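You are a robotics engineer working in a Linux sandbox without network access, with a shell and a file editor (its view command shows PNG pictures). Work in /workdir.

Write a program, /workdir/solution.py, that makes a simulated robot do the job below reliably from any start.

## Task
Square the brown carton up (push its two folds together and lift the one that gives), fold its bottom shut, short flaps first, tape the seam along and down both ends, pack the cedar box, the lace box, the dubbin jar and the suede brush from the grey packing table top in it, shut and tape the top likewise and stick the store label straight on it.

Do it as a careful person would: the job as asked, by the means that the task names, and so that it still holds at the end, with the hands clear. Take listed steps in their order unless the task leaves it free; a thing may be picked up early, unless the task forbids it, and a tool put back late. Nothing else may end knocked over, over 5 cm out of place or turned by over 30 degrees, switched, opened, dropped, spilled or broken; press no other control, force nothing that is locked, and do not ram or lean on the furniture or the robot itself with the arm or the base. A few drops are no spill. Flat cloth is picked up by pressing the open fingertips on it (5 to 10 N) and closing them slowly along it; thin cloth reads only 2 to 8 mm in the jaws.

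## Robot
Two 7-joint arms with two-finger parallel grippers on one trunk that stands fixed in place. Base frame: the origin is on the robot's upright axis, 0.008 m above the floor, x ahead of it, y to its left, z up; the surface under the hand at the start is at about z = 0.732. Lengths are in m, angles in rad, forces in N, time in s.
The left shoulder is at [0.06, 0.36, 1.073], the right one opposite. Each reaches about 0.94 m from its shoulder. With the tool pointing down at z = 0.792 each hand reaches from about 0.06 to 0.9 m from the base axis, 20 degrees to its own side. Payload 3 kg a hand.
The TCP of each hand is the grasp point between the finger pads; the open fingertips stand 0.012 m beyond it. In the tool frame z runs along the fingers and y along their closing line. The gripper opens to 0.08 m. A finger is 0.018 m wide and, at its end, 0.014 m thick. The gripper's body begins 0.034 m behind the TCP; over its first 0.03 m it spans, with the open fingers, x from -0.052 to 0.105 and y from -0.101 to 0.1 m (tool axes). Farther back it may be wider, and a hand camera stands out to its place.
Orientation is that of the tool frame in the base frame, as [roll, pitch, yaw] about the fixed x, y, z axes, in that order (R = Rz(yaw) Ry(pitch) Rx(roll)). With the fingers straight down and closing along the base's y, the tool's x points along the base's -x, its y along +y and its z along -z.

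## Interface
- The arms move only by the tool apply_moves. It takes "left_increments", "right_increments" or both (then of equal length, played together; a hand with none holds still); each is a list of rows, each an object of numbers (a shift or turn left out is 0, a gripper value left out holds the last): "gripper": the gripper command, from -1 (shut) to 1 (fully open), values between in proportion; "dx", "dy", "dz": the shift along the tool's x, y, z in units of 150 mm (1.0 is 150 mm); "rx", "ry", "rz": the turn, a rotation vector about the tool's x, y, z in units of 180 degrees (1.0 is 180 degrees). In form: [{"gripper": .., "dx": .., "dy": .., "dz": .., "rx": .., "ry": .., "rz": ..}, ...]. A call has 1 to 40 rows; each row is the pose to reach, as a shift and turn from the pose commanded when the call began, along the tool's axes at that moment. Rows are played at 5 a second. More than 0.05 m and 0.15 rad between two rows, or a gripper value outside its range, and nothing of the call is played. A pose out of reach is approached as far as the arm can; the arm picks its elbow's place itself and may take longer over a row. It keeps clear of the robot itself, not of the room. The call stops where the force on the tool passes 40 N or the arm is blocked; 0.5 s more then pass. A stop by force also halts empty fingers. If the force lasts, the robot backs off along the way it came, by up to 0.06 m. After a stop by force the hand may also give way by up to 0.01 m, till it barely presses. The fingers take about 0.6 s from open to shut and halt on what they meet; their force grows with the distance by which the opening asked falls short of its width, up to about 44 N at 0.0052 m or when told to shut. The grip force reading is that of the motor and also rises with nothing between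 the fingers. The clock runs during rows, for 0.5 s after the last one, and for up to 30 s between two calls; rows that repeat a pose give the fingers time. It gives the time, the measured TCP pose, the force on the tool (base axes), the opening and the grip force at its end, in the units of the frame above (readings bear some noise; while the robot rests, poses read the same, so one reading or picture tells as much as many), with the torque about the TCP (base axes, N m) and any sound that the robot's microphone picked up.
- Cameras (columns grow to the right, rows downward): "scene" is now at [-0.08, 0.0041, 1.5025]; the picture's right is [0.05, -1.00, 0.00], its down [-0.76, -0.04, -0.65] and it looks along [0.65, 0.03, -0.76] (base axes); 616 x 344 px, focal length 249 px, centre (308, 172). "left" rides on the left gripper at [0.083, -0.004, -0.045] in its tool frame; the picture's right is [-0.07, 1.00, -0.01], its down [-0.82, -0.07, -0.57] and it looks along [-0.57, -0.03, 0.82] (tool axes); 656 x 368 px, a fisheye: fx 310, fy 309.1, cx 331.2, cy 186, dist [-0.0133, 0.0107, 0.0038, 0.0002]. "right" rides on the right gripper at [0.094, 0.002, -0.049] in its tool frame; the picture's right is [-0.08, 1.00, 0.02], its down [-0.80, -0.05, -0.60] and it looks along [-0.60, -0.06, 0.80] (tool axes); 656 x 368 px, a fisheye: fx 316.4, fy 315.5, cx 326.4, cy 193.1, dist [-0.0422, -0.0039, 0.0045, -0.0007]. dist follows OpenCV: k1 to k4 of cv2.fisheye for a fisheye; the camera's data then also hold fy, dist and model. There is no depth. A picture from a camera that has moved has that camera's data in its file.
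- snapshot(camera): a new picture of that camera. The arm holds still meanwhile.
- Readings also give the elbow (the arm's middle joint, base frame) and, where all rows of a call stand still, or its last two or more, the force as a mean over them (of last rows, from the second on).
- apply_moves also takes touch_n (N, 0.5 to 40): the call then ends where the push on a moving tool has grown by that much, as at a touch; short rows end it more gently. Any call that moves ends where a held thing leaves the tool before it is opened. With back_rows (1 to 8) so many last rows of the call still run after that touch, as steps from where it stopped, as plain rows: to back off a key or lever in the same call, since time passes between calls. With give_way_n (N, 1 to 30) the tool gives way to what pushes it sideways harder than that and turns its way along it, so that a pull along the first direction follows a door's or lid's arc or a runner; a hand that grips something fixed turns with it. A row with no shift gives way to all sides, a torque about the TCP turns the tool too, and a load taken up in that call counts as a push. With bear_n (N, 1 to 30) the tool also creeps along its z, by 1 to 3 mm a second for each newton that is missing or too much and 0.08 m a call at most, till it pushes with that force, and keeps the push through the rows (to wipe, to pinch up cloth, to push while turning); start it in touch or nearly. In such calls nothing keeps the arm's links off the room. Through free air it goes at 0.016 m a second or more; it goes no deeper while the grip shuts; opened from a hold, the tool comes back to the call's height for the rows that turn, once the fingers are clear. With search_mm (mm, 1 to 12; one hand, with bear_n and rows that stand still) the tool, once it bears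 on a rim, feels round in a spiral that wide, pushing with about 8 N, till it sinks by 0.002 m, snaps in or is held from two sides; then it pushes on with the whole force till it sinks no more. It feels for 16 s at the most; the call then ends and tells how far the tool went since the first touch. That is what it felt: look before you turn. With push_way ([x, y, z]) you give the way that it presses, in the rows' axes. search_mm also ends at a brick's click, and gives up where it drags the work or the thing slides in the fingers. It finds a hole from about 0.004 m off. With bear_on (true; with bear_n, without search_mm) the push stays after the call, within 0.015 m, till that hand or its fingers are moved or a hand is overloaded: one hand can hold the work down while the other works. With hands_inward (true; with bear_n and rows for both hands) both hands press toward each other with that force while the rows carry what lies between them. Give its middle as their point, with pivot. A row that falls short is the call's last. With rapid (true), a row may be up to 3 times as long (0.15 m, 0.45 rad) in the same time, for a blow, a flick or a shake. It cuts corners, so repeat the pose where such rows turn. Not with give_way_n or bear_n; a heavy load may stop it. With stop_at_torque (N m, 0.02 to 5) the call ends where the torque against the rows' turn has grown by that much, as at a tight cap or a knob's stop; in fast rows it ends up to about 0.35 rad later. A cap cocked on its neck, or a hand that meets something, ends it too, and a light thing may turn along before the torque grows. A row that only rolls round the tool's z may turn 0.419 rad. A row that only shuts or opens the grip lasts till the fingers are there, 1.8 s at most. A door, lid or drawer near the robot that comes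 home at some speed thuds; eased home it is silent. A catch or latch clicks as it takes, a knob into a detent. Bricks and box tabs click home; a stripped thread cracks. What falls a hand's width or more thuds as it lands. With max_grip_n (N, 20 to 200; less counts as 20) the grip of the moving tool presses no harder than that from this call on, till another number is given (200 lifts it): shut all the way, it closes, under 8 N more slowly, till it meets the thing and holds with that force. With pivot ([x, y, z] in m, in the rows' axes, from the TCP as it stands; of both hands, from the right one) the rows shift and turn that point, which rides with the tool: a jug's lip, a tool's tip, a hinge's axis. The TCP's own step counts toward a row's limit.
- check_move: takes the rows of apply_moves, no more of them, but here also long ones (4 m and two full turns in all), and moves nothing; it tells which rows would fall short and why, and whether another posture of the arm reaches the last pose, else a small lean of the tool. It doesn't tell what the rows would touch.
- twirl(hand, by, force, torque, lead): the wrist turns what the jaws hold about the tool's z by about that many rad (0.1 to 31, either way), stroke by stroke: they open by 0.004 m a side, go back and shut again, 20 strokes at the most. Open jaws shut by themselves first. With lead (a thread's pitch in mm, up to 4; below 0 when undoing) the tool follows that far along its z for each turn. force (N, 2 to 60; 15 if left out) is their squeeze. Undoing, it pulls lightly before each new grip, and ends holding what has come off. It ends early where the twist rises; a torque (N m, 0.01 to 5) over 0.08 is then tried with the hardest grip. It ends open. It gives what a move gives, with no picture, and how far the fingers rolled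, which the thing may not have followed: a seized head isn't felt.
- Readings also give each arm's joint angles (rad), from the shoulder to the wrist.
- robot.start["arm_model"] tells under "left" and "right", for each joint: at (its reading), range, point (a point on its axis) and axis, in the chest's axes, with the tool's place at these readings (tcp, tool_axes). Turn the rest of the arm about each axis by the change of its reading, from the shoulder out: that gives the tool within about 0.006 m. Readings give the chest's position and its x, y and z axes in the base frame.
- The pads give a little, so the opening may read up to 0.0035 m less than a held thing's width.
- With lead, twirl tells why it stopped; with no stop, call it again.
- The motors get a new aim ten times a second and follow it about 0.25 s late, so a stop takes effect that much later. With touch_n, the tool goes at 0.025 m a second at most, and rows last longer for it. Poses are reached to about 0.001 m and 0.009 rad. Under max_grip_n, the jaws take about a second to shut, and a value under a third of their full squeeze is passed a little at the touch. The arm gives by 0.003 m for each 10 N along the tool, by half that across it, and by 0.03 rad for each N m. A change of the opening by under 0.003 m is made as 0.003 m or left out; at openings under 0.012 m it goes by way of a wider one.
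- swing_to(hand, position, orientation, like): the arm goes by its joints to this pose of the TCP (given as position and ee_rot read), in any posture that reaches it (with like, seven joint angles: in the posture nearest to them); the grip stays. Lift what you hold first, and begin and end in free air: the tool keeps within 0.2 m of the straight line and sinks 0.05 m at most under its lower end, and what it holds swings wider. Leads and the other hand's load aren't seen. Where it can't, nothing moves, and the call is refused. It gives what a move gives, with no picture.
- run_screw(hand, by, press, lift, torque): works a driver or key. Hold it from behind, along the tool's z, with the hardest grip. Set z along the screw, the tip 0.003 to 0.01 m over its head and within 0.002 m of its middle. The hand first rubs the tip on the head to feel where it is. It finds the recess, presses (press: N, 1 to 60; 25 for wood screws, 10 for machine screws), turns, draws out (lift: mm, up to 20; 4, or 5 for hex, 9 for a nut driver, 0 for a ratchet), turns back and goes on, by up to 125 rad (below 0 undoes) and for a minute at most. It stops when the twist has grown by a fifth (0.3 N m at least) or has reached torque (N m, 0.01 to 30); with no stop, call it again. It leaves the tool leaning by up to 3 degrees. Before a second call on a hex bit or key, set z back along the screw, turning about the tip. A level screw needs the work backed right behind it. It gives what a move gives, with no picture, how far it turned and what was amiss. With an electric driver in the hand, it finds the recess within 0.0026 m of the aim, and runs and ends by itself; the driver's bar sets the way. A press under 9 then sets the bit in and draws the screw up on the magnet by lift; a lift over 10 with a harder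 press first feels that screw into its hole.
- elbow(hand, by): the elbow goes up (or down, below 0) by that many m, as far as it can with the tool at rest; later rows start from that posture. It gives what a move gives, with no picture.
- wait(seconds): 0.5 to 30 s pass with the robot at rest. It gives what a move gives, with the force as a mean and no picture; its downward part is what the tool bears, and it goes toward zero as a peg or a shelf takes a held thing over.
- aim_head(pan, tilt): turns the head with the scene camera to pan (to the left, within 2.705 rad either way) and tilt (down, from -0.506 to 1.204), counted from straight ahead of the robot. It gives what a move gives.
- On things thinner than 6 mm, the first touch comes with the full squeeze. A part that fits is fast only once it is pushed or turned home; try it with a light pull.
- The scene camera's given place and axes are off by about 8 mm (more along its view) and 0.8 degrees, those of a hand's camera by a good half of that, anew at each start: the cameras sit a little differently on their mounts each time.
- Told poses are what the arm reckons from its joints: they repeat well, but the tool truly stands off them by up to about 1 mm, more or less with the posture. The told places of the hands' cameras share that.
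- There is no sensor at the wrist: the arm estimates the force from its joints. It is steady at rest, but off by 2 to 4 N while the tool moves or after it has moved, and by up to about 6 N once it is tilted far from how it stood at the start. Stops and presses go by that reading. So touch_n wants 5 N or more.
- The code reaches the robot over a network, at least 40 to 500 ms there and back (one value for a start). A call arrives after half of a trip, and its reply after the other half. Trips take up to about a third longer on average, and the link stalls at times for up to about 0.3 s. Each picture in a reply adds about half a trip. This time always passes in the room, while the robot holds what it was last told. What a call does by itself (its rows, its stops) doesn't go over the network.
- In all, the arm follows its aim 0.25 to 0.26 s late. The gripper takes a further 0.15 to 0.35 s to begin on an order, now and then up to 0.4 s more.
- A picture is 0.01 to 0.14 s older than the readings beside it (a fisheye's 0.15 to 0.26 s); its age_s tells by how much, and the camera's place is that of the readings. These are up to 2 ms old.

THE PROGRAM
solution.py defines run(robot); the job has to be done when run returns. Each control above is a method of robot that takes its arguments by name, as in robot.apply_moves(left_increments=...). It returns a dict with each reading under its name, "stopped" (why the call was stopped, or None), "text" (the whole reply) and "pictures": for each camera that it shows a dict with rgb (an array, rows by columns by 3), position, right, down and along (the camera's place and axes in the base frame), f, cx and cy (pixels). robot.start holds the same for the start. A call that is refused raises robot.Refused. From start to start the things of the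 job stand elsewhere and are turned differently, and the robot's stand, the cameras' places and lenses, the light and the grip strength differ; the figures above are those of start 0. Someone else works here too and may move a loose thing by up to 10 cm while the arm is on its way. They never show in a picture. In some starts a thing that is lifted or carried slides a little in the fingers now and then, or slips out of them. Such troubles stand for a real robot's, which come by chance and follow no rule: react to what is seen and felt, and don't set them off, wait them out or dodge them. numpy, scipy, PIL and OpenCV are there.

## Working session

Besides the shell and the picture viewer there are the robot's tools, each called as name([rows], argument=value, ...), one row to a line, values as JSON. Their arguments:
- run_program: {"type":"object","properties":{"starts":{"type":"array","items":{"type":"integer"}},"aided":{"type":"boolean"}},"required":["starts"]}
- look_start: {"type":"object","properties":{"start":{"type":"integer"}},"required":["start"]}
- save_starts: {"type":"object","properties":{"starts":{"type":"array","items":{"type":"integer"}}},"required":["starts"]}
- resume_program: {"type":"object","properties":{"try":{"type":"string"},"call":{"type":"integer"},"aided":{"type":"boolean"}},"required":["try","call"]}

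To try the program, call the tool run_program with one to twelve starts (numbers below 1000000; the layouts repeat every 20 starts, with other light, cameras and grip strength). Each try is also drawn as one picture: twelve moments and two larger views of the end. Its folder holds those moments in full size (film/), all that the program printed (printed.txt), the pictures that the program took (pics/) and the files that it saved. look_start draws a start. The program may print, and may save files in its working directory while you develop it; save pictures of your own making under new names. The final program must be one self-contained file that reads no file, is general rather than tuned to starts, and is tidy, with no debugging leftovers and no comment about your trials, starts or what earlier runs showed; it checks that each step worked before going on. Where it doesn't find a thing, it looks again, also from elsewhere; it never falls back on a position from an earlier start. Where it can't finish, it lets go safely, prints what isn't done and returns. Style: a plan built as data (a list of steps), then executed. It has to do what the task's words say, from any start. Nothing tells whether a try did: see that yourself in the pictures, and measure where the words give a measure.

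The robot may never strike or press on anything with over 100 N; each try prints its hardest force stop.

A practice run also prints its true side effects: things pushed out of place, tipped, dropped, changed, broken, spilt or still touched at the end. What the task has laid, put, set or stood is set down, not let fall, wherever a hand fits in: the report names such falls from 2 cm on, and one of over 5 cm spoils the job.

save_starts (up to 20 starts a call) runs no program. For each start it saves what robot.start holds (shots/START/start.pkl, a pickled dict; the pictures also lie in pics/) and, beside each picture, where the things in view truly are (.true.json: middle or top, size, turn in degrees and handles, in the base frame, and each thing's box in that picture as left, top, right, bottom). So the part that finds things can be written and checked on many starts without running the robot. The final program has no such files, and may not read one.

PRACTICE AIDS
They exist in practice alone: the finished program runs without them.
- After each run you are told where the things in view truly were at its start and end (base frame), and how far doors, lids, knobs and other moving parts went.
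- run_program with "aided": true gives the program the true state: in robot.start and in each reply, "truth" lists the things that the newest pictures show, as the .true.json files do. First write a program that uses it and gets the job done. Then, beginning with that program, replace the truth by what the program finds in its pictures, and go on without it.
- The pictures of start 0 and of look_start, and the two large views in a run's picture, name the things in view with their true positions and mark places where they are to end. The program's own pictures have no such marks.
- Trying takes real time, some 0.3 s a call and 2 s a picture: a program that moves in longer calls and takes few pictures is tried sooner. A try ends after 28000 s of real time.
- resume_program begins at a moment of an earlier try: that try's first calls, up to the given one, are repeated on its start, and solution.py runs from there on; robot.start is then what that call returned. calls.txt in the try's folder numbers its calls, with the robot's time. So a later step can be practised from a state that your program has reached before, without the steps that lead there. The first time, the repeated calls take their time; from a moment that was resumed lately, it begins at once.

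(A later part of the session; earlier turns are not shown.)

```bash
cd /workdir && cat src/45_shapes.py src/50_layout.py
```

```text
# ---------------------------------------------------------------- what things look like

def fingers(width, margin=0.0):
    """The two fingers in the tool frame."""
    inner, half = width / 2 - margin, 0.0095 + margin
    section = [(inner, TIP + margin), (inner + 0.014 + 2 * margin, TIP + margin),
               (inner + 0.024 + 2 * margin, -0.036), (inner, -0.036)]
    return [prism([(-half, side * y, z) for y, z in section], (2 * half, 0, 0)) for side in (1, -1)]


@functools.lru_cache(None)
def hand_points(width):
    """Points that outline a hand in the tool frame: fingers, palm, plug, camera and wrist."""
    return wireframe(fingers(width) + [block(0.042, 0.204, -0.06, foot=-0.035), block(0.06, 0.204, -0.105, foot=-0.06),
                                       block(0.024, 0.03, -0.09, -0.04, foot=-0.045),
                                       block(0.04, 0.034, -0.09, 0.099, foot=-0.052), drum(0.05, -0.27, foot=-0.105)])


def carton_panels(angle, lower, upper):
    """Walls and flaps about the carton's middle, with the long walls along x and the creases between them along z.

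    angle is that between the walls. lower and upper tell how far the flaps are folded in, in the order -y, +x, +y, -x.
    """
    slant = SHORT / 2 * np.array([cos(angle), sin(angle), 0])
    corners = [-LONG / 2 * X - slant, LONG / 2 * X - slant, LONG / 2 * X + slant, -LONG / 2 * X + slant]
    panels = []
    for k, (start, end) in enumerate(zip(corners, corners[1:] + corners[:1])):
        along = unit(end - start)
        out = np.array([along[1], -along[0], 0])
        crease, slot = WALL / 2 - BOARD * (k % 2), (0.001, 0.004)[k % 2] * along
        panels.append(prism([start - crease * Z, end - crease * Z, end + crease * Z, start + crease * Z], BOARD * out))
        for up, fold in ((-Z, lower[k]), (Z, upper[k])):
            a, b = start + slot + crease * up, end - slot + crease * up
            reach = (FLAP - 0.001) * (cos(fold) * up - sin(fold) * out)
            panels.append(prism([a, b, b + reach, a + reach], BOARD * (cos(fold) * out + sin(fold) * up)))
    return panels


class Carton(namedtuple('Carton', 'place stance angle flaps', defaults=[90, OPEN])):
    """The carton: 'lying' on a long wall, 'on flaps' with its bottom up, 'on end' or 'upright', and its upper flaps."""

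    @property
    def rim(self):
        return self.place.shifted(z=RIM_UPRIGHT if self.stance == 'upright' else RIM_ON_FLAPS)

    @property
    def face(self):
        return self.rim.shifted(z=BOARD)

    @property
    def solids(self):
        panels = np.array(carton_panels(self.angle, SHUT if self.stance == 'upright' else OPEN, self.flaps))
        if self.stance == 'lying':
            return self.place.put(panels[..., [0, 2, 1]] + (BOARD + SHORT / 2 * sin(self.angle)) * Z)
        if self.stance == 'on end':
            return self.place.put(panels[..., [2, 1, 0]] + [(FLAP - BOARD) / 2, 0, LONG / 2 + BOARD])
        return self.rim.put(panels - WALL / 2 * Z)


def box_kind(tint, length, width, height):
    return Kind([(tint, 1, border(length - 0.005, width - 0.005, height)),
                 (tint, -0.5, patch(length - 0.03, width - 0.03, height)),
                 (tint, -1, border(length + 0.05, width + 0.05, height))],
                0.005, 180, 0.33, [block(length, width, height)], tint)


def store_box_kind(tint):
    return Kind([(tint, 1, patch(0.21, 0.28, 0.138)), (tint, -1, patch(0.15, 0.37, 0.138, count=(5, 2))),
                 (tint, 1, patch(0, 0.28, 0.012, e=-0.115, count=(1, 8))),
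                 (tint, -1, patch(0, 0.28, 0, e=-0.135, count=(1, 8))),
                 ('edge', 1, border(0.24, 0.31, 0.138, count=(6, 9))),
                 ('edge', -1, border(0.19, 0.26, 0.138, count=(6, 9)))],
                0.01, 40, 0.35, [block(0.24, 0.31, 0.14)])


def table_brim(inset):
    return np.vstack([patch(0, TABLE_WIDTH - 0.06, 0, e=inset, count=(1, 30)),
                      patch(0.32, TABLE_WIDTH - 2 * inset, 0, e=0.19, count=(12, 2))])


def leaflet_marks(up, weight, *lefts):
    return 'tan', weight, lattice(up * cos(63), lefts, up * sin(63))[0]


# How a thing is found and what room it takes: its marks, the grain and the turns of the search for them, the least
# score that counts, its solids, and the tint and the solids (if others) whose outline tells its place exactly.
Kind = namedtuple('Kind', 'marks cell sweep least solids tint outline', defaults=[None, None])
KINDS = {
    'table': Kind(
        [('edge', 1, table_brim(0)), ('edge', -1, table_brim(0.025)),
         ('paper', 0.5, table_brim(0.025)), ('paper', -0.3, table_brim(-0.03))],
        0.01, 70, 0.6, []),
    'blue store box': store_box_kind('blue'),
    'green store box': store_box_kind('green'),
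    'leaflet': Kind(
        [leaflet_marks(0.05, 1, 0.125, 0.1, 0.075, -0.065, -0.1, -0.135),
         leaflet_marks(0.05, -1, 0.18, 0.02, -0.02, -0.18),
         leaflet_marks(0.0, -0.5, 0.1, 0, -0.1), leaflet_marks(0.095, -0.5, 0.15, 0.05, -0.12, -0.15),
         leaflet_marks(0.135, 1, 0.15, 0.05, -0.05), leaflet_marks(0.225, 0.5, 0.15, 0.05, -0.05, -0.15)],
        0.012, 70, 0.35, [prism([(0, -0.21, 0), (0.195, -0.21, 0), (0.136, -0.21, 0.268)], 0.42 * Y)], 'white'),
    'flat carton': Kind(
        [('tan', 1, patch(0.33, 0.21, FLAT_THICKNESS, count=(7, 5))),
         ('tan', -1, border(0.41, 0.29, FLAT_THICKNESS, count=(10, 8)))],
        0.015, 180, 0.5, Carton(ORIGIN, 'lying', FLAT_ANGLE).solids, 'tan'),
    'tape gun': Kind(
        [('scarlet', 1, ring(0.025, 0.056, 0.036, 0.009)), ('orange', 1, ring(0.046, 0.056, 0.036, 0.009)),
         ('scarlet', 1, patch(0.11, 0.008, 0.044, -0.09, -0.017, (8, 2)))],
        0.008, 360, 1.9,
        [drum(0.055, GUN_WIDTH, 0.036, 0.009), block(0.135, 0.022, 0.044, -0.087, GUN_HANDLE_Y),
         block(0.085, 0.038, 0.055, 0.108, -0.041)],
        'scarlet', [drum(0.037, 0.056, 0.036, 0.009, 0.055), block(0.13, 0.022, 0.044, -0.088, -0.017, 0.014)]),
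    'fallen gun': Kind(      # whichever side is up; its origin lies at the roll, in line with the handle
        [('scarlet', 1, patch(0.075, 0.008, 0.035, -0.145, count=(8, 2))),
         ('scarlet', -1, patch(0.08, 0.08, 0.035, -0.15, count=(8, 2))),
         ('scarlet', -0.5, patch(0.015, 0.008, 0.035, -0.207, count=(3, 2))),
         ('orange', 1, patch(0.06, 0.14, 0.055, count=(3, 11)))],
        0.008, 360, 0.8, [drum(0.065, GUN_WIDTH), block(0.3, 0.025, 0.044, -0.039)],
        'scarlet', [block(0.1, 0.025, 0.04, -0.139, foot=0.012)]),
    'gun on edge': Kind(
        [('orange', 1, patch(0.08, 0.03, 0.09, count=(7, 3))), ('orange', -1, patch(0.07, 0.11, 0.07, count=(5, 2))),
         ('scarlet', 1, patch(0.035, 0.012, 0.06, -0.115, count=(4, 2)))],
        0.008, 360, 1.3, [prism(ring(0.055, -0.025, s=0.056)[:, [0, 2, 1]], 0.05 * Y)], 'tan'),
    'label': Kind(
        [('dark', 1, patch(0.02, 0.09, FEEDER_HEIGHT, e=-0.068)),
         ('dark', 1, patch(0.07, 0.088, FEEDER_HEIGHT, -0.04, 0, (5, 2))),
         ('paper', 1, patch(0.05, 0.045, FEEDER_HEIGHT, e=0.012)),
         ('green', 0.5, patch(0.004, 0.045, FEEDER_HEIGHT, -0.033, 0, (2, 6)))],
        0.007, 360, 1.2, [block(0.115, 0.12, FEEDER_HEIGHT, e=-0.04)],
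        'white', [block(LABEL_LENGTH, LABEL_WIDTH, FEEDER_HEIGHT, foot=FEEDER_HEIGHT - 0.0005)]),
    'cedar box': box_kind('red', *GOODS['cedar box'].size),
    'lace box': box_kind('blue', *GOODS['lace box'].size),
    'dubbin jar': Kind(
        [('green', 1, ring(0.021, 0.044)), ('green', -1, ring(0.055, 0.044))],
        0.005, 1, 0.4, [drum(0.026, 0.044)], 'green'),
    'suede brush': Kind(
        [('wood', 1, patch(0.09, 0.022, 0.032, count=(8, 3))), ('wood', -1, border(0.145, 0.08, 0.032))],
        0.005, 180, 0.45, [block(*GOODS['suede brush'].size)], 'tan', [block(0.108, 0.035, 0.03, foot=0.014)]),
}


def relocated(views, carton):
    """The carton at the place near its last one where the views show most of it."""
    corners = corners_of(carton._replace(place=ORIGIN).solids)
    points = np.unique((corners + 0.015 * unit(corners.mean(0) - corners)).round(2), axis=0)
    marks = [('tan', 1, point[None]) for point in points]
    return carton._replace(place=search(views, marks, carton.place, (0.15, 0.15), range(-50, 51, 5), 0.01)[0])


def fit_carton(views, guess):
    """The carton that is like the guess and lies best on the edges in the views."""
    def carton_of(values):
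        return Carton(Place([*values[:2], guess.place.origin[2]], values[2]), guess.stance, values[3], values[4:])

    flap_doubts = [1 if flap > 85 or guess.stance == 'lying' else 10 for flap in guess.flaps]
    fit = fit_outline(views, lambda values: carton_of(values).solids,
                      [*guess.place.values[[0, 1, 3]], guess.angle, *guess.flaps],
                      [0.02, 0.02, 8, 2 if guess.angle > 84 else 8, *flap_doubts], 'tan')
    return fit._replace(values=carton_of(fit.values))


def fit_thing(kind, views, guess):
    """The place near a guess at which a thing of that kind lies best on the edges in the views."""
    fit = fit_outline(views, lambda v: Place(v[:3], v[3]).put(kind.outline or kind.solids), guess.values,
                      [0.02, 0.02, 0.0002, 8], kind.tint, spans=(2 * kind.cell, kind.cell, 0.003, 0.002))
    return fit._replace(values=Place(fit.values[:3], fit.values[3]))


def find(name, views, around, reach, allowed=lambda points: True, agreement=0.33):
    """Where the views show that thing within reach (e, s) of a place, with that share of its outline at least, or None."""
    kind, false_leads = KINDS[name], []
    step = np.degrees(2 * kind.cell / max(np.linalg.norm(points[:, :2], axis=1).max() for _, _, points in kind.marks))

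    def open_to_search(points):
        return allowed(points) & np.all([np.linalg.norm(points - lead, axis=-1) > 0.04 for lead in false_leads], axis=0)

    for _ in range(4):
        lead, _ = search(views, kind.marks, around, reach, np.arange(-kind.sweep / 2, kind.sweep / 2, step),
                         kind.cell, open_to_search)
        place, score = max((search(views, kind.marks, start, [3 * kind.cell] * 2,
                                   np.linspace(-step, step, 9), kind.cell / 2, limit)
                            for start, limit in ((lead, None), (around, open_to_search))), key=lambda found: found[1])
        place.info = (score, 0)  # DEV
        if score < kind.least:
            break
        if not kind.tint:
            return place
        fit = max((fit_thing(kind, views, guess) for guess in (place, around)
                   if guess.near(place, 0.05, 20)), key=lambda fit: fit.agreement)
        if fit.agreement > agreement:
            fit.values.info = (score, fit.agreement)  # DEV
            return fit.values
        false_leads.append(place.origin)
    return None


# ---------------------------------------------------------------- making room

SHOULDER = {hand: np.array([0.06, 0.36 * SIDE[hand], 1.073]) for hand in HANDS}
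ARM_FOLDED, ARM_STRETCHED = 0.22, 0.712      # from the shoulder to the wrist
CROSSWISE = -90                               # turn of the lying and of the newly stood carton from the work place


def slack(hand, points, directions):
    """How much an arm has to spare, folding or stretching, with its TCP at the points and its fingers along the directions."""
    arm = points - 0.207 * directions - SHOULDER[hand]
    axial = (arm * directions).sum(-1)
    length = np.hypot(axial, np.sqrt((arm ** 2).sum(-1) - axial ** 2) - 0.088)
    return np.min(np.minimum(length - ARM_FOLDED, ARM_STRETCHED - length))


def within_reach(hand, pose):
    """A pose in free air, shifted toward the shoulder or away from it as far as the arm needs."""
    inward = unit((SHOULDER[hand] - pose.p) * [1, 1, 0])
    shifts = sorted(np.arange(-0.3, 0.3, 0.005), key=abs)
    return max((pose.moved(shift * inward) for shift in shifts),
               key=lambda pose: min(slack(hand, pose.p, pose.R[:, 2]), 0.01))


def slack_at(place, poses):
    """The least slack of {hand: poses} that are given about the origin and carried out at that place."""
    return min(slack(hand, place.world([pose.p for pose in path]),
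                     np.array([pose.R[:, 2] for pose in path]) @ place.axes)
               for hand, path in poses.items())


def ease(hand, pose, solids):
    """The least margin that a pose leaves: to the solids, to the arm's reach and to the stops of the wrist."""
    twist = np.degrees(tip_and_twist(hand, pose.R)[2])
    from_middle = abs(twist - heading(pose.p - SHOULDER[hand]) - 180 + 45 * SIDE[hand])
    from_stop = min(160 - from_middle, abs(wrap(twist - WRIST_STOP[hand])))
    return min(clearance(pose.world(hand_points(pose.width)), solids),
               slack(hand, pose.p, pose.R[:, 2]), from_stop / 1000)


def underside(*clouds):
    """Of many points, the lowest over each small square of the table."""
    points = np.vstack(clouds)
    points = points[np.argsort(points[:, 2])]
    return points[np.unique(np.rint(points[:, :2] / 0.015), axis=0, return_index=True)[1]]


def swept(poses):
    return [pose.world(hand_points(pose.width or 0)) for path in poses.values() for pose in path]


def on_table(table, points):
    """How far points lie inside the table's front and side edges."""
    local = table.local(points)
    return np.minimum(local[..., 0], TABLE_WIDTH / 2 - np.abs(local[..., 1]))


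def lack(margin, wanted):
    return (np.maximum(wanted - np.asarray(margin), 0) / 0.01) ** 2


def lying_place(work):
    """Where the squared carton is laid down, far enough out for the right hand to get in front of it."""
    return work.shifted(0.02, turn=CROSSWISE)


def squaring_needs():
    """The poses that squaring up takes, and the room, about the flat carton."""
    pairs = [prising(ORIGIN, 2, -0.02), prising(ORIGIN, 2, 0.012), prising(ORIGIN, 45, 0),
             *(overbending(ORIGIN, *stage) for stage in OVERBENDING[::2])]
    poses = dict(zip(HANDS, zip(*pairs)))
    return poses, underside(patch(FLAT_LENGTH, TUBE_LENGTH, 0, count=(13, 9)), *swept(poses))


@functools.lru_cache(None)
def working_needs():
    """The poses that all later steps take, and the room, about the work place."""
    rim, tube = ORIGIN.shifted(z=RIM_UPRIGHT), lying_place(ORIGIN)
    pairs = [clamping(ORIGIN, angle, below, squeeze, 0)
             for below, angles in ((0.025, range(0, 91, 15)), (0.088, range(90, 181, 15)))
             for angle in angles for squeeze in (0, -0.015)]
    pairs += [overbending(tube.shifted(0.035), *EASING[-1]), overbending(tube.shifted(0.015), *EASING[-1]),
              spreading(rim, 105)]
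    pairs += [tuple(on_long_flap(rim, hand, -80) for hand in HANDS)]
    pairs += [on_top_short_flaps(rim, angle, 0.02) for angle in (0, 119)]
    guns = [taping(ORIGIN.shifted(z=height + BOARD), *stage) for height in (RIM_ON_FLAPS, RIM_UPRIGHT)
            for stage in ((0.14, -0.055, 88), (0.14, 0.03, 88), (0.1, 0.155, 88),
                          (-0.135, 0.012, 40), (-0.138, -0.05, 18))]
    left, right = zip(*pairs)
    poses = {'left': left, 'right': [*right, *guns, upending(tube, 0.14, 0, 0), upending(tube, 0.14, 90, 0.02)]}
    gun = wireframe(KINDS['tape gun'].solids)
    cartons = [wireframe(Carton(tube, 'lying', 66).solids),
               wireframe(Carton(ORIGIN, 'upright', 90, (-105, 0, -105, 0)).solids),
               *(ring(radius, 0, count=32) for radius in np.arange(0.01, 0.17, 0.03))]
    return poses, underside(*swept(poses), *(gun_in_hand(pose, GUN_SEAT, gun) for pose in guns), *cartons)


def sliding_path(start, goal, count=7):
    """The flat carton on its way; it gets clear of its neighbours before most of the turn."""
    return [start.toward(goal, min(1.5 * share, 1), share ** 1.5) for share in np.linspace(0, 1, count)]


def sliding_hold(path):
    """Where on the flat carton (e, s, turn) the fingertips can best follow it along that path."""
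    middle = path[0].toward(path[-1], 0.5)
    turn = heading(middle.origin) / 2 - middle.yaw

    def merit(hold):
        tips = np.abs([pose.p[:2] for pose in sliding(ORIGIN, hold, 0)])
        on_sheet = np.min([FLAT_LENGTH / 2 - 0.022, TUBE_LENGTH / 2 - 0.022] - tips)
        reach = min(slack(hand, pose.p, -Z) for place in path for hand, pose in zip(HANDS, sliding(place, hold, 0.05)))
        return 10 * min(on_sheet, 0) + min(reach, 0.03) - 0.05 * np.hypot(*hold[:2])

    return max(itertools.product(np.arange(-0.1, 0.11, 0.02), np.arange(-0.1, 0.11, 0.02), [turn]), key=merit)


def solids_of(things, names):
    return [solid for name in names for solid in things[name].put(KINDS[name].solids)]


def in_the_way(things, name, room):
    return clearance(room, solids_of(things, [name])) < 0.015


def cheapest(places, first_costs, further_cost):
    """The place of the least whole cost; the further cost is worked out only where it can matter."""
    best, least = None, np.inf
    for k in np.argsort(first_costs)[:600]:
        if first_costs[k] >= least:
            break
        cost = first_costs[k] + further_cost(places[k])
        if cost < least:
            best, least = places[k], cost
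    return best


def choose_work_place(things):
    table, (poses, room) = things['table'], working_needs()
    fixtures = solids_of(things, FIXTURES)
    places = [Place((x, y, table.origin[2]), yaw)
              for x in np.arange(0.49, 0.63, 0.01) for y in np.arange(0.02, 0.3, 0.01)
              for yaw in np.arange(0, max(7, 80 * y - 3), 3)]
    wrists = np.array([pose.p - 0.207 * pose.R[:, 2] for pose in poses['right']])
    costs = [lack(slack_at(place, poses), 0.025) + lack(on_table(table, place.world(patch(LONG, SHORT, 0))).min(), 0.02)
             + lack(np.linalg.norm((place.world(wrists) - SHOULDER['left'])[:, :2], axis=1).min(), 0.25)
             + 8 * np.linalg.norm(place.origin[:2] - (0.55, 0.08)) + 0.05 * abs(place.yaw - 4) for place in places]
    at_gun = np.vstack([rearing_gun(things['tape gun'].shifted(e), share).world(hand_points(0.05))
                        for e, share in ((-0.017, 0), (0, 0), (0, 0.25), (0, 0.5), (0, 1))])
    held_shut = [block(LONG + 0.01, SHORT + 0.01, 0.4), block(0.15, 0.21, 0.4, -0.11)]
    return cheapest(places, costs, lambda place: lack(clearance(place.world(room), fixtures), 0.03)
                    + lack(clearance(at_gun, place.put(held_shut)), 0.025)
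                    + 0.3 * sum(in_the_way(things, name, place.world(room)) for name in GOODS))


def choose_squaring_place(things, flat, work):
    table, (poses, room) = things['table'], squaring_needs()
    fixtures, sheet = solids_of(things, FIXTURES), border(FLAT_LENGTH, TUBE_LENGTH, 0.01, (14, 8))
    gap = min(clearance(flat.world(sheet), fixtures), 0.01)
    staying = [name for name in GOODS if not in_the_way(things, name, work.world(working_needs()[1]))]
    places = [flat] + [Place(work(e, s), yaw) for e in np.arange(-0.1, 0.11, 0.02) for s in np.arange(-0.1, 0.15, 0.01)
                       for yaw in range(-120, -59, 10)]
    costs = [lack(slack_at(place, poses), 0.03) + lack(on_table(table, place.world(patch(0.4, WALL, 0))).min(), 0.025)
             + 3 * place.distance(work) + (wrap(place.yaw + 85) / 40) ** 4 + 0.4 * (place is not flat)
             + place.distance(flat) + abs(wrap(place.yaw - flat.yaw)) / 200 for place in places]

    def further_cost(place):
        way = np.vstack([step.world(sheet) for step in sliding_path(flat, place)])
        return (lack(clearance(place.world(room), fixtures), 0.022) + lack(clearance(way, fixtures), gap)
                + 0.3 * sum(in_the_way(things, name, np.vstack([way, place.world(room)])) for name in staying))

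    return cheapest(places, costs, further_cost)


def room_needed(flat, squaring, work):
    sheet = patch(FLAT_LENGTH, TUBE_LENGTH, 0, count=(13, 9))
    return underside(work.world(working_needs()[1]), squaring.world(squaring_needs()[1]),
                     *(step.world(sheet) for step in sliding_path(flat, squaring)))


def grip_turns(name):
    return range(0, 360, 30 if name == 'dubbin jar' else 180)


def easiest_grip(name, place, solids):
    """The turn of the hand that takes a thing best for packing, and the margin that it leaves."""
    margins = {turn: ease('left', gripping(name, place, turn), solids) for turn in grip_turns(name)}
    turn = max(margins, key=lambda turn: min(margins[turn], 0.02) - abs(wrap(place.yaw + turn - 90)) / 1e5)
    return turn, margins[turn]


def round_open_carton(things, name, work):
    """What stands on the table when a thing's turn to be packed has come."""
    order = list(GOODS)
    return solids_of(things, [*FIXTURES, *order[order.index(name) + 1:]]) + work.put([block(LONG + 0.03, SHORT + 0.15, RIM_UPRIGHT + FLAP)])


def can_stay(things, name, room, work):
    return not in_the_way(things, name, room) and easiest_grip(name, things[name],
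                                                               round_open_carton(things, name, work))[1] > 0.007


def possible_grips(name, place, solids, margin):
    """The turns and leans with which the hand can take a thing, leaving that margin."""
    return [(turn, lean) for lean in (8, 0, 20, -15, 32, -30) for turn in grip_turns(name)
            if ease('left', gripping(name, place, turn, lean), solids) > margin]


def choose_parking(things, name, solids, room, work, margin):
    """The nearest spot out of the way from which a thing can be packed, with the turn and lean of a grip to get it there."""
    table, place, shape = things['table'], things[name], wireframe(KINDS[name].solids)
    later, grips = round_open_carton(things, name, work), possible_grips(name, place, solids, margin)[:8]
    spots = [table.shifted(e, s, turn=turn) for e in np.arange(0.05, 0.5, 0.02) for s in np.arange(-0.1, 0.56, 0.02)
             for turn in range(0, 360, 30)]
    low = cKDTree(room[room[:, 2] < table.origin[2] + GOODS[name].size[2] + 0.007, :2])
    spots.sort(key=lambda spot: (work.local(spot.origin)[1] < 0,
                                 spot.distance(place) + abs(wrap(spot.yaw - place.yaw)) / 2000))
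    for spot in spots if grips else ():
        points = spot.world(shape)
        if (on_table(table, points).min() > 0.015 + margin and low.query(points[:, :2])[0].min() > 0.025
                and clearance(points, solids) > 0.012 + 2 * margin and easiest_grip(name, spot, later)[1] > 0.016):
            for grip in grips:
                if ease('left', gripping(name, spot, *grip), solids) > margin:
                    return spot, grip
    return None


def dragging_hold(hand, name, place, solids):
    """How a hand is turned to drag a thing: as upright as leaves it room."""
    outward = unit((place.origin - SHOULDER[hand]) * [1, 1, 0])
    holds = [max((rot(np.cross(outward, Z), lean) @ upright(place.yaw + turn) for turn in range(0, 360, 10)),
                 key=lambda R: ease(hand, dragging(name, place, R), solids)) for lean in (0, 15, 30)]
    return max(holds, key=lambda R: min(ease(hand, dragging(name, place, R), solids), 0.008))


def choose_drag(hand, name, place, solids, will_do):
    """The nearest spot that will do to which a thing can be dragged, and how the hand that drags it is turned."""
    shape, R = wireframe(KINDS[name].solids), dragging_hold(hand, name, place, solids)
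    gap = min(clearance(place.world(shape), solids), 0.008)
    for length, way in itertools.product(np.arange(0.02, 0.3, 0.01), range(0, 360, 15)):
        path = [place.shifted(far * cos(way), far * sin(way)) for far in np.linspace(length, 0, 5)]
        if (all(clearance(spot.world(shape), solids) >= gap for spot in path) and will_do(path[0])
                and all(ease(hand, dragging(name, spot, R), solids) > 0 for spot in path)):
            return path[0], R
    return None
```

```bash
cd /workdir && cat src/55_bench.py src/70_plan.py; sed -n 1,285p src/60_steps.py
```

```text
# ---------------------------------------------------------------- the robot at the table

def lookout(hand, forward=0.0, inward=0.0):
    return Pose(np.array([0.38 + forward, (0.47 - inward) * SIDE[hand], 1.15]), upright(180), JAW_LIMIT)


def watching(hand, place):
    """A hand above and beside a place, with its camera turned on it."""
    outward = SIDE[hand] * Y
    return within_reach(hand, Pose(place(z=0.33) + 0.23 * outward, leaning(-outward, 10, outward), JAW_LIMIT))


class Bench:
    """The robot, and what it knows about the things on the table."""

    def __init__(self, robot):
        self.arms = Arms(robot)
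        self.cameras = {'left': Camera((0.003, 0.005)), 'right': Camera((0.003, 0.005)), 'scene': Camera((0.006, 0.01))}
        self.things = {}       # the place of each thing
        self.bites = itertools.cycle((-0.0008, -0.002, 0.0006))      # heights to try at the fold that gives
        self.carton = self.work = self.squaring = self.label_pinch = self.label_spot = None
        self.gun_place = None      # where the tape gun is to go back to

    def look(self, *names):
        views = []
        for name in names or self.cameras:
            picture = self.arms.call('snapshot', camera=name)['pictures'][name]
            tool = self.arms.pose(name).jaws(self.arms.width(name)) if name in HANDS else None
            views.append(View(self.cameras[name], picture, tool))
        return views

    def watch(self, place, hands=HANDS):
        self.arms.go({hand: [watching(hand, place)] for hand in hands}, hold=1)
        views = self.look(*hands, 'scene')
        for hand in hands:
            self.arms.straighten(hand)
        return views

    def overviews(self, hands=HANDS):
        """Views of the whole table, from one standpoint after another."""
        for forward, inward in ((0, 0), (0.2, 0.1), (0.12, 0.27)):
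            self.arms.go({hand: [lookout(hand, forward, inward)] for hand in hands}, hold=1)
            yield self.look(*hands, 'scene')

    def rise(self, *hands, height=0.29, **options):
        """Take hands straight up, clear of all that is on the table."""
        height += self.things['table'].origin[2] if 'table' in self.things else TABLE_HEIGHT
        low = {hand: height - self.arms.aim[hand].p[2] for hand in hands if self.arms.aim[hand].p[2] < height}
        if low:
            self.arms.go({hand: [within_reach(hand, self.arms.aim[hand].moved(share * up * Z)) for share in (0.5, 1)]
                          for hand, up in low.items()}, **options)
            self.arms.settle(*low)

    def descend(self, hand, pose, hold=1):
        """Take a hand across at its present height, and then straight down to a pose."""
        above = within_reach(hand, pose.moved(max(0, self.arms.aim[hand].p[2] - pose.p[2]) * Z))
        self.arms.move(hand, above, pose, hold=hold)

    def park(self, hand):
        """Take an empty hand to its own side, and the arm into an easy posture."""
        if not self.arms.holds[hand]:
            try:
                self.arms.move(hand, lookout(hand))
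            finally:
                self.arms.repose(hand, (0, 0, 0, 2.3, 0, 0.9, 0))

    def solids_round(self, name):
        return solids_of(self.things, [other for other in self.things if other != name]) + self.carton.solids

    def find_fixture(self, name, first_views, around, reach):
        for views in itertools.chain([first_views], self.overviews()):
            place = find(name, views, around, reach)
            if place:
                return place
        raise Trouble(f'the {name} is nowhere to be seen')

    def find(self, name, views, near=None, kind=None, **options):
        """Look for a thing near a place or on the whole table, and note where it is."""
        table = self.things['table']
        others = solids_of(self.things, [other for other in self.things if other != name and other not in GOODS])
        others += self.carton.solids + self.carton.place.put([block(LONG, SHORT, RIM_UPRIGHT)])

        def allowed(points):
            in_reach = np.linalg.norm(points - SHOULDER['left' if name in GOODS else 'right'], axis=-1) < 1.0
            return in_reach & (on_table(table, points) > 0) & (clearance(points[..., None, :] + 0.004 * Z,
                                                                         others) > 0.005)

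        around, reach = (near, (0.13, 0.13)) if near else (table.shifted(0.28), (0.28, TABLE_WIDTH / 2))
        place = find(kind or name, views, around, reach, allowed, **options)
        if place:
            self.things[name] = place
        return place

    def seek(self, name, hands):
        """Look for a thing all over the table, and make sure of it from close by. Tells whether it is there."""
        self.rise(*hands)
        known = dict(self.things)
        round_carton = (self.watch(self.carton.place.shifted(e, 0.06), hands) for e in (0.18, -0.15) if name in GOODS)
        for views in itertools.chain(self.overviews(hands), round_carton):
            place = self.find(name, views)
            for view in self.watch(place, hands)[:-1] if place else ():
                seen = self.find(name, [view], near=place)
                if seen and first_hit(self.carton.solids, view.position, seen(z=0.03)) > 1:
                    return True
            self.things.update(known)
        return False

    def find_again(self, hand, name, near):
        expect(self.find(name, self.look(hand), near) or self.seek(name, [hand]), f'the {name} is nowhere to be seen')

    def hover(self, hand, name, hold, heights):
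        """Bring a hand down toward the pose hold(place) at a thing, and find the thing anew from each of the heights."""
        self.rise(hand)
        for _ in range(5):
            for height in heights:
                expected = self.things[name]
                self.descend(hand, within_reach(hand, hold(expected).moved(height * Z).jaws(JAW_LIMIT)))
                place = self.find(name, self.look(hand), near=expected)
                if not (place and place.near(expected, 0.02, 15)):
                    break
            else:
                return place
            self.rise(hand)
            self.find_again(hand, name, expected)
        raise Trouble(f'the {name} does not stay where it is seen')

    def see_carton(self, *guesses, hands=HANDS):
        """Measure the carton. Each guess tells how it may have changed since it was last seen."""
        guesses = [self.carton._replace(**changes) for changes in guesses or [{}]]
        for views in itertools.chain([self.watch(guesses[0].place, hands)], self.overviews(hands)):
            fits = [fit_carton(views, guess) for guess in guesses]
            if max(fit.agreement for fit in fits) < 0.7:
                fits += [fit_carton(views, relocated(views, guess)) for guess in guesses]
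            best = max(fits, key=lambda fit: fit.agreement)
            self.fits = fits  # DEV
            if best.agreement > 0.55:
                self.carton = best.values
                return self.carton
        raise Trouble('the carton does not look as it should')


# ---------------------------------------------------------------- the plan

Step = namedtuple('Step', 'what do arguments', defaults=[()])
PLAN = [
    Step('find the things', survey),
    Step('make room on the table', make_room),
    Step('slide the flat carton clear', slide_carton),
    Step('square the carton up', square_up),
    Step('stand it bottom up', stand_on_top),
    Step('fold the short bottom flaps', crease_bottom_short_flaps),
    Step('turn the seam toward the robot', turn_lengthwise),
    Step('fold the long bottom flaps', fold_long_flaps),
    Step('tape the bottom', tape_seam),
    Step('turn the carton over', turn_over),
    Step('bend the long top flaps out', spread_long_flaps),
    *(Step(f'pack the {name}', pack, [name]) for name in GOODS),
    Step('fold the short top flaps', crease_top_short_flaps),
    Step('fold the long top flaps', fold_long_flaps),
    Step('tape the top', tape_seam),
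    Step('lay the label on', lay_label),
    Step('press the label down', press_label),
    Step('take the hands away', withdraw),
]


def let_go(bench):
    """Take the empty hands clear, then put back what is held. Tells whether all of that worked."""
    arms, worked = bench.arms, True
    empty = [hand for hand in HANDS if not arms.holds[hand]]
    moves = (arms.put_back, arms.back_off, functools.partial(bench.rise, height=0.35), bench.park)
    for move, hand in (*itertools.product(moves, empty), *itertools.product(moves, set(HANDS) - set(empty))):
        try:
            move(hand)
        except Trouble as trouble:
            print(f'While freeing the {hand} hand: {trouble}')
            worked = False
    return worked


def lay_down(bench, hand):
    """Lower what could not be put back onto whatever is under it, and let go."""
    arms = bench.arms
    if arms.holds[hand]:
        with contextlib.suppress(Trouble):
            arms.shift(hand, (0.03 - bench.things['table'].local(arms.aim[hand].p)[2]) * Z, step=0.005, touch_n=8)
            arms.release(hand, JAW_LIMIT)
            bench.rise(hand)


def attempt(bench, step):
    for _ in range(6):
        try:
            step.do(bench, *step.arguments)
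            return True
        except Trouble as trouble:
            print(f'Trying to {step.what}: {trouble}')
        if not any(let_go(bench) for _ in range(4)):
            break
    return False


def run(robot):
    bench = Bench(robot)
    for number, step in enumerate(PLAN):
        if not attempt(bench, step):
            for hand in HANDS:
                lay_down(bench, hand)
            print('Not done:', '; '.join(left.what for left in PLAN[number:]))
            return
    print('The carton is packed, taped and labelled.')
# ---------------------------------------------------------------- the steps

def calibrate(bench, views, flat, height_doubt, spans):
    """Fit the flat carton's place and the cameras' errors to each other."""
    fit = fit_outline(views, lambda v: Place(v[:3], v[3]).put(KINDS['flat carton'].solids), flat.values,
                      [0.03, 0.03, height_doubt, 5], 'tan', spans=spans, loose=list(bench.cameras.values()))
    expect(fit.agreement > 0.6, 'the views of the flat carton do not agree')
    return Place(fit.values[:3], fit.values[3])


def slot_depth(views, flat):
    """How clearly the slots between the upper flaps show where they would be, away from the fold that gives."""
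    across = flat.world(lattice(np.arange(-0.047, -0.022, 0.002),
                                [-0.11, -0.095, -0.08, 0.08, 0.095, 0.11], FLAT_THICKNESS))
    return sum(np.ptp(sample(view.contrast('white'), view.pixels(across)).mean(1)) for view in views)


def survey(bench):
    arms = bench.arms
    for wide in bench.overviews():
        flat = find('flat carton', wide, Place((0.6, 0, TABLE_HEIGHT), -90), (0.32, 0.5))
        if flat:
            break
    expect(flat, 'the flat carton is nowhere to be seen')
    facing, close = Place(flat.origin, heading(flat.origin)), []
    arms.both([Pose(facing(-0.04, 0.17 * side, 0.3), leaning(-side * facing.s, 5, side * facing.s))
               for side in (1, -1)], hold=1)
    close += bench.look(*HANDS)
    arms.both([Pose(facing(-0.1, 0.135 * side, 0.27), pointing(-Z, -facing.e)) for side in (1, -1)], hold=1)
    close += bench.look(*HANDS)
    flat = calibrate(bench, wide + close, flat, 0.015, (0.03, 0.02, 0.012, 0.006, 0.003))
    flat = max(flat, flat.shifted(turn=180), key=lambda place: slot_depth(close, place))

    feeling = fingertip(flat(z=FLAT_THICKNESS), pointing(-Z, -facing.e), 0)
    arms.both((feeling.moved(0.12 * Z), watching('right', flat)))
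    arms.move('left', feeling.moved(0.012 * Z), step=0.02)
    expect(arms.move('left', feeling.moved(-0.012 * Z), step=0.002, touch_n=6),
           'the carton is not felt where it is seen')
    arms.bear('left', 8)
    height = arms.pose('left').p[2] - TIP - FLAT_THICKNESS - 0.002
    bench.rise('left')
    flat = calibrate(bench, wide + close, Place([*flat.origin[:2], height], flat.yaw), 0.0001, (0.006, 0.003, 0.002))

    table = bench.find_fixture('table', wide, Place((0.4, 0, height), 0), (0.25, 0.4))
    bench.things, bench.carton = {'table': table}, Carton(flat, 'lying', FLAT_ANGLE)
    for name, e, s, reach in (('blue store box', 0.59, 0.41, 0.09),
                              ('green store box', 0.59, -0.41, 0.09), ('leaflet', 0.47, 0, 0.2)):
        bench.things[name] = bench.find_fixture(name, wide, table.shifted(e, s), (reach, reach))
    for name in ('tape gun', 'label', *GOODS):
        expect(bench.find(name, wide + close, agreement=0.48) or bench.seek(name, HANDS),
               f'the {name} is nowhere to be seen')


def pick_up(bench, hand, name, hold, heights, widths, force):
    """Take a thing at the pose hold(place), looking at it from each of the heights on the way down."""
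    arms = bench.arms
    for _ in range(4):
        pose = hold(bench.hover(hand, name, hold, heights))
        arms.move(hand, pose.moved(0.035 * Z))
        if not arms.move(hand, pose, step=0.005, touch_n=12):
            if widths[0] < arms.shut(hand, force) < widths[1]:
                return pose
            arms.release(hand, pose.width)
        bench.rise(hand)
    raise Trouble(f'the fingers do not get hold of the {name}')


def take(bench, name, grip):
    """Pick one of the goods up with the left hand; grip(place) tells the turn and lean of the hand."""
    width = GOODS[name].size[1]
    widths = (width - 0.008, width + 0.004)

    def hold(place):
        pose = gripping(name, place, *grip(place))
        expect(ease('left', pose, bench.solids_round(name)) > -0.003, f'the hand has no room at the {name}')
        return pose

    bench.arms.move('right', lookout('right'))
    pose = pick_up(bench, 'left', name, hold, (0.12, 0.05), widths, 20)
    bench.arms.holds['left'] = Hold(widths[0], lambda: (bench.rise('left'), set_down(bench, 'left', pose)))


def set_down(bench, hand, pose, height=0.25):
    """Carry what a hand holds to a pose on the table, coming from that height, and let go."""
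    arms = bench.arms
    arms.move(hand, within_reach(hand, pose.moved(height * Z).jaws(0)), pose.moved(0.035 * Z).jaws(0), step=0.03)
    arms.move(hand, pose.jaws(0), step=0.003, touch_n=9)
    arms.release(hand, pose.width)
    bench.rise(hand)


def carry(bench, name, spot, grip):
    height = 0.065 if bench.carton.stance == 'lying' else 0.22
    take(bench, name, lambda place: grip)
    bench.arms.move('left', within_reach('left', bench.arms.aim['left'].moved(height * Z)), step=0.025)
    set_down(bench, 'left', gripping(name, spot, *grip), height)


def stroke(bench, hand, start, end):
    """Move the fingertips from one pose to another while they bear on what is under them."""
    bench.descend(hand, start.moved(0.012 * Z), hold=2)
    bench.arms.move(hand, start.moved(0.001 * Z), step=0.003)
    bench.arms.move(hand, *[start.moved(0.001 * Z)] * 6, end.moved(0.001 * Z), step=0.006, bear_n=7
                    if hand == 'left' else 10)
    bench.rise(hand)


def drag(bench, name, spot, R):
    place = bench.hover('left', name, lambda place: dragging(name, place, R), (0.12, 0.05))
    stroke(bench, 'left', dragging(name, place, R), dragging(name, spot, R))


def move_aside(bench, names, room):
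    """Bring one of these goods to a better spot, if there is any. Tells whether there was."""
    things = bench.things

    def grips(name, margin):
        return functools.partial(possible_grips, name, solids=bench.solids_round(name), margin=margin)

    carries = ((carry, name, choose_parking(things, name, bench.solids_round(name), room, bench.work, margin))
               for margin in (0.012, 0.003) for name in names)
    drags = ((drag, name, choose_drag('left', name, things[name], bench.solids_round(name), grips(name, 0.015)))
             for name in names if not grips(name, 0.003)(things[name]))
    for move, name, way in itertools.chain(carries, drags):
        if way:
            move(bench, name, *way)
            bench.find_again('left', name, way[0])
            return True
    return False


def make_room(bench):
    things = bench.things
    bench.work = choose_work_place(things)
    bench.squaring = choose_squaring_place(things, bench.carton.place, bench.work)
    room = room_needed(bench.carton.place, bench.squaring, bench.work)
    for _ in range(3 * len(GOODS)):
        if not move_aside(bench, [name for name in GOODS if not can_stay(things, name, room, bench.work)], room):
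            break


def slide_carton(bench):
    """Two fingertips press on the flat carton and slide it to where there is room at both folds."""
    arms, goal, flat = bench.arms, bench.squaring, bench.see_carton().place
    for _ in range(7):
        if flat.near(goal, 0.008, 3):
            return
        path = [place for place in sliding_path(flat, goal, 13) if abs(wrap(place.yaw - flat.yaw)) < 62]
        hold = sliding_hold(path)
        arms.both(sliding(flat, hold, 0.08), sliding(flat, hold, 0.012))
        arms.both(sliding(flat, hold, 0.001), step=0.003)
        arms.both(*[sliding(place, hold, 0.001) for place in path[:1] * 6 + path],
                  step=0.012, turn=0.05, hold=1, bear_n=8)
        bench.rise(*HANDS)
        flat = bench.see_carton({'place': path[-1]}, {}).place
    raise Trouble('the flat carton does not slide into place')


def square_up(bench):
    """Push the folds together, lift the one that gives, and bend the creases past square so that the carton stays open."""
    arms, tube = bench.arms, lying_place(bench.work)
    carton = bench.see_carton({'angle': FLAT_ANGLE}, {'angle': 25}, {'angle': 55}, {'angle': 66, 'place': tube})
    start, bite = (FLAT_ANGLE, next(bench.bites)) if carton.angle < 4.5 else (carton.angle, -0.001)
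    flat, end = carton.place.shifted(SHORT * (1 - cos(start)) / 2), tube.shifted(0.035)
    squeeze = np.interp(start, [2, 13, 45], [0.01, 0.009, 0.002])
    arms.both(prising(flat, start, -0.03, 0.14), prising(flat, start, -0.022, 0.03))
    arms.both(prising(flat, start, -0.02, 0.005), step=0.005)
    arms.both(prising(flat, start, -0.014, 0, bite), prising(flat, start, squeeze, 0, bite), step=0.002, hold=1)
    stages = [stage for stage in ((6, 0.011), (13, 0.009), (20, 0.006), (28, 0.004)) if stage[0] > start]
    arms.both(*[prising(flat, *stage, 0, bite) for stage in [(start, squeeze), *stages]], step=0.005, hold=2)
    if (arms.force('right') - arms.force('left')) @ flat.e / 2 > 15:
        arms.both(prising(flat, start, squeeze, 0, bite), prising(flat, start, -0.02, 0.002), step=0.005)
        raise Trouble('the fold does not give')
    arms.both(prising(flat, max(start, 45), 0.003), *[overbending(flat, *stage) for stage in OVERBENDING],
              step=0.008, hold=1)
    arms.both(*[overbending(flat.toward(end, share), *CARRYING) for share in np.linspace(0, 1, 10)],
              step=0.01, turn=0.05)
    arms.both(*[overbending(end, *stage) for stage in EASING], step=0.008)
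    arms.both([arms.aim[hand].moved(0.01 * Z + out * end.e) for hand, out in zip(HANDS, (-0.02, 0.065))], step=0.008)
    bench.rise(*HANDS)
    carton = bench.see_carton({'angle': 66, 'place': tube}, {})
    expect(carton.angle > 48, 'the carton does not stay open')
    expect(carton.place.near(tube, 0.05, 20), 'the carton slipped')


def stand_on_top(bench):
    """Stand the open carton up by one of its bottom flaps."""
    arms, stand = bench.arms, bench.work.shifted(turn=CROSSWISE)
    standing = {'stance': 'on flaps', 'angle': 69, 'place': stand}
    carton = bench.see_carton({}, standing)
    if carton.stance == 'lying':
        tube, height = carton.place, SHORT * sin(carton.angle) + BOARD
        pinch = upending(tube, height, 0, 0, width=0.04)
        arms.move('left', lookout('left', 0.1, -0.15))
        arms.move('right', Pose(pinch.p + 0.09 * Z - 0.05 * tube.s, rot(-tube.e, 35) @ pinch.R, 0.04),
                  pinch.moved(-0.042 * tube.s))
        arms.move('right', pinch, step=0.012)
        arms.pinch_flap('right')
        arms.move('right', *[upending(tube.toward(stand, angle / 90), height, angle, 0.012 + 0.055 * ramp(angle, 0, 40))
                             for angle in range(0, 91, 10)], upending(stand, height, 90, 0.012), step=0.015)
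        arms.move('right', upending(stand, height, 90, 0), step=0.003, hold=1)
        arms.release('right', 0.04)
        arms.move('right', upending(stand, height, 90, 0.02, 0.04),
                  upending(stand.shifted(s=-0.01), height, 90, 0.04, 0.04))
        expect(bench.see_carton(standing, {}).stance == 'on flaps', 'the carton does not stand')


def crease_bottom_short_flaps(bench):
    arms, rim = bench.arms, bench.see_carton().rim
    arms.both(on_bottom_short_flaps(rim, 0, 0.04, 0.08), on_bottom_short_flaps(rim, 0, 0.015))
    arms.both(*[on_bottom_short_flaps(rim, angle) for angle in (*range(0, 120, 15), 119, 119, *range(105, 29, -15))],
              step=0.01)
    arms.both(on_bottom_short_flaps(rim, 0, 0.02), on_bottom_short_flaps(rim, 0, 0.04, 0.08))
    carton = bench.see_carton({'angle': 87, 'flaps': SHORTS_IN}, {'angle': 75, 'flaps': SHORTS_IN})
    expect(carton.angle > 81, 'the short flaps do not hold the carton square')


def turn_lengthwise(bench):
    """Carry the standing carton to the work place by a long flap."""
    arms, start = bench.arms, bench.see_carton({}, {'place': bench.work}).place

    def pinch(place, up, width):
        return Pose(place(0, -(SHORT + BOARD) / 2, RIM_ON_FLAPS + FLAP - 0.02 + up), pointing(-Z, place.e), width)

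    arms.move('right', pinch(start, 0.08, 0.04), pinch(start, 0.04, 0.04))
    arms.move('right', pinch(start, 0, 0.04), step=0.012)
    arms.pinch_flap('right')
    arms.move('right', *[pinch(start.toward(bench.work, share), 0.015, 0) for share in np.linspace(0, 1, 8)],
              step=0.015, turn=0.1)
    arms.move('right', pinch(bench.work, 0, 0), step=0.003, hold=1)
    arms.release('right', 0.03)
    arms.shift('right', 0.07 * Z)
    place = bench.see_carton({'place': bench.work, 'flaps': SHORTS_IN}).place
    expect(place.near(bench.work, 0.025, 8), 'the carton is not at the work place')


def carton_at_work_place(bench, *guesses):
    """Measure the carton; if it has been pushed off the work place, carry it back between both hands first."""
    arms, carton = bench.arms, bench.see_carton(*guesses)
    if carton.place.near(bench.work, 0.028, 10) or min(carton.flaps) < -20:
        return carton
    hold = (180, 0.088) if carton.stance == 'upright' else (0, 0.025)
    arms.both(clamping(carton.place, *hold, -0.06, 0.15), clamping(carton.place, *hold, -0.015, 0), step=0.03)
    arms.both(*[clamping(carton.place, *hold, 0.0045, lift) for lift in (0, 0.006)],
              *[clamping(bench.work, *hold, *stage) for stage in ((0.0045, 0.006), (0.0045, 0), (-0.015, 0))],
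              step=0.003, turn=0.03)
    arms.both(clamping(bench.work, *hold, -0.025, 0.02), clamping(bench.work, *hold, -0.06, 0.15))
    return bench.see_carton({'place': bench.work})


def crease_top_short_flaps(bench):
    creased = {'flaps': SPREAD_SHORTS_IN}
    arms, rim = bench.arms, bench.see_carton({}, creased).rim
    arms.both(on_top_short_flaps(rim, 0, 0.02, 0.1), on_top_short_flaps(rim, 0, 0.018))
    arms.both(*[on_top_short_flaps(rim, angle) for angle in (0, 10, 20, *range(30, 120, 15), 119, 119, 90, 65, 45)],
              step=0.01)
    arms.both(on_top_short_flaps(rim, 45, up=0.1))
    expect(min(bench.see_carton(creased, {}).flaps[1::2]) > 45, 'a short flap springs back too far')


def fold_long_flaps(bench):
    """The left hand keeps the short flaps down till the first long flap is over them, then folds the second."""
    arms, carton = bench.arms, carton_at_work_place(bench, {}, {'flaps': HALF_SHUT})
    rim, empty = carton.rim, carton.stance == 'on flaps'
    angles = [-10, 0, 12, 24, 36, 48] if empty else [-80, -60, -45, -30, -15, 0, 15, 30, 48]

    def on_flap_at(hand, angle, up=0.0):
        return on_long_flap(rim, hand, angle, up, by_edge=empty)

    arms.both((holding_short_flaps(rim, 0.12), on_flap_at('right', angles[0], 0.06 if empty else 0.14)),
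              (holding_short_flaps(rim, 0.06), on_flap_at('right', angles[0], 0.015 if empty else 0.03)))
    arms.move('left', holding_short_flaps(rim, 0), step=0.01, hold=1)
    arms.move('right', *[on_flap_at('right', angle) for angle in angles[1:]], step=0.008, hold=1)
    arms.move('left', holding_short_flaps(rim, 0.115), holding_short_flaps(rim, 0.13).moved(0.08 * rim.s), step=0.02)
    arms.move('right', *[on_flap_at('right', angle) for angle in (57, 68, 79, 90)],
              on_flap_at('right', 90, -0.003), step=0.008, hold=1)
    arms.bear('right', 14)
    arms.move('left', on_flap_at('left', angles[0], 0.05 if empty else 0.12),
              on_flap_at('left', angles[0], 0.015 if empty else 0.03))
    arms.move('left', *[on_flap_at('left', angle) for angle in (*angles[1:], 60, 75, 90)],
              on_flap_at('left', 90, -0.004), step=0.01, hold=3)
    arms.both(*[[on_flap_at(hand, angle) for hand in HANDS] for angle in (75, 60, 45, 30, 15)], step=0.012)
    arms.both([on_flap_at(hand, 0, 0.03) for hand in HANDS])
    arms.settle(*HANDS)
    expect(min(bench.see_carton({'flaps': HALF_SHUT}, {}).flaps[::2]) > 25, 'a long flap springs back too far')
```

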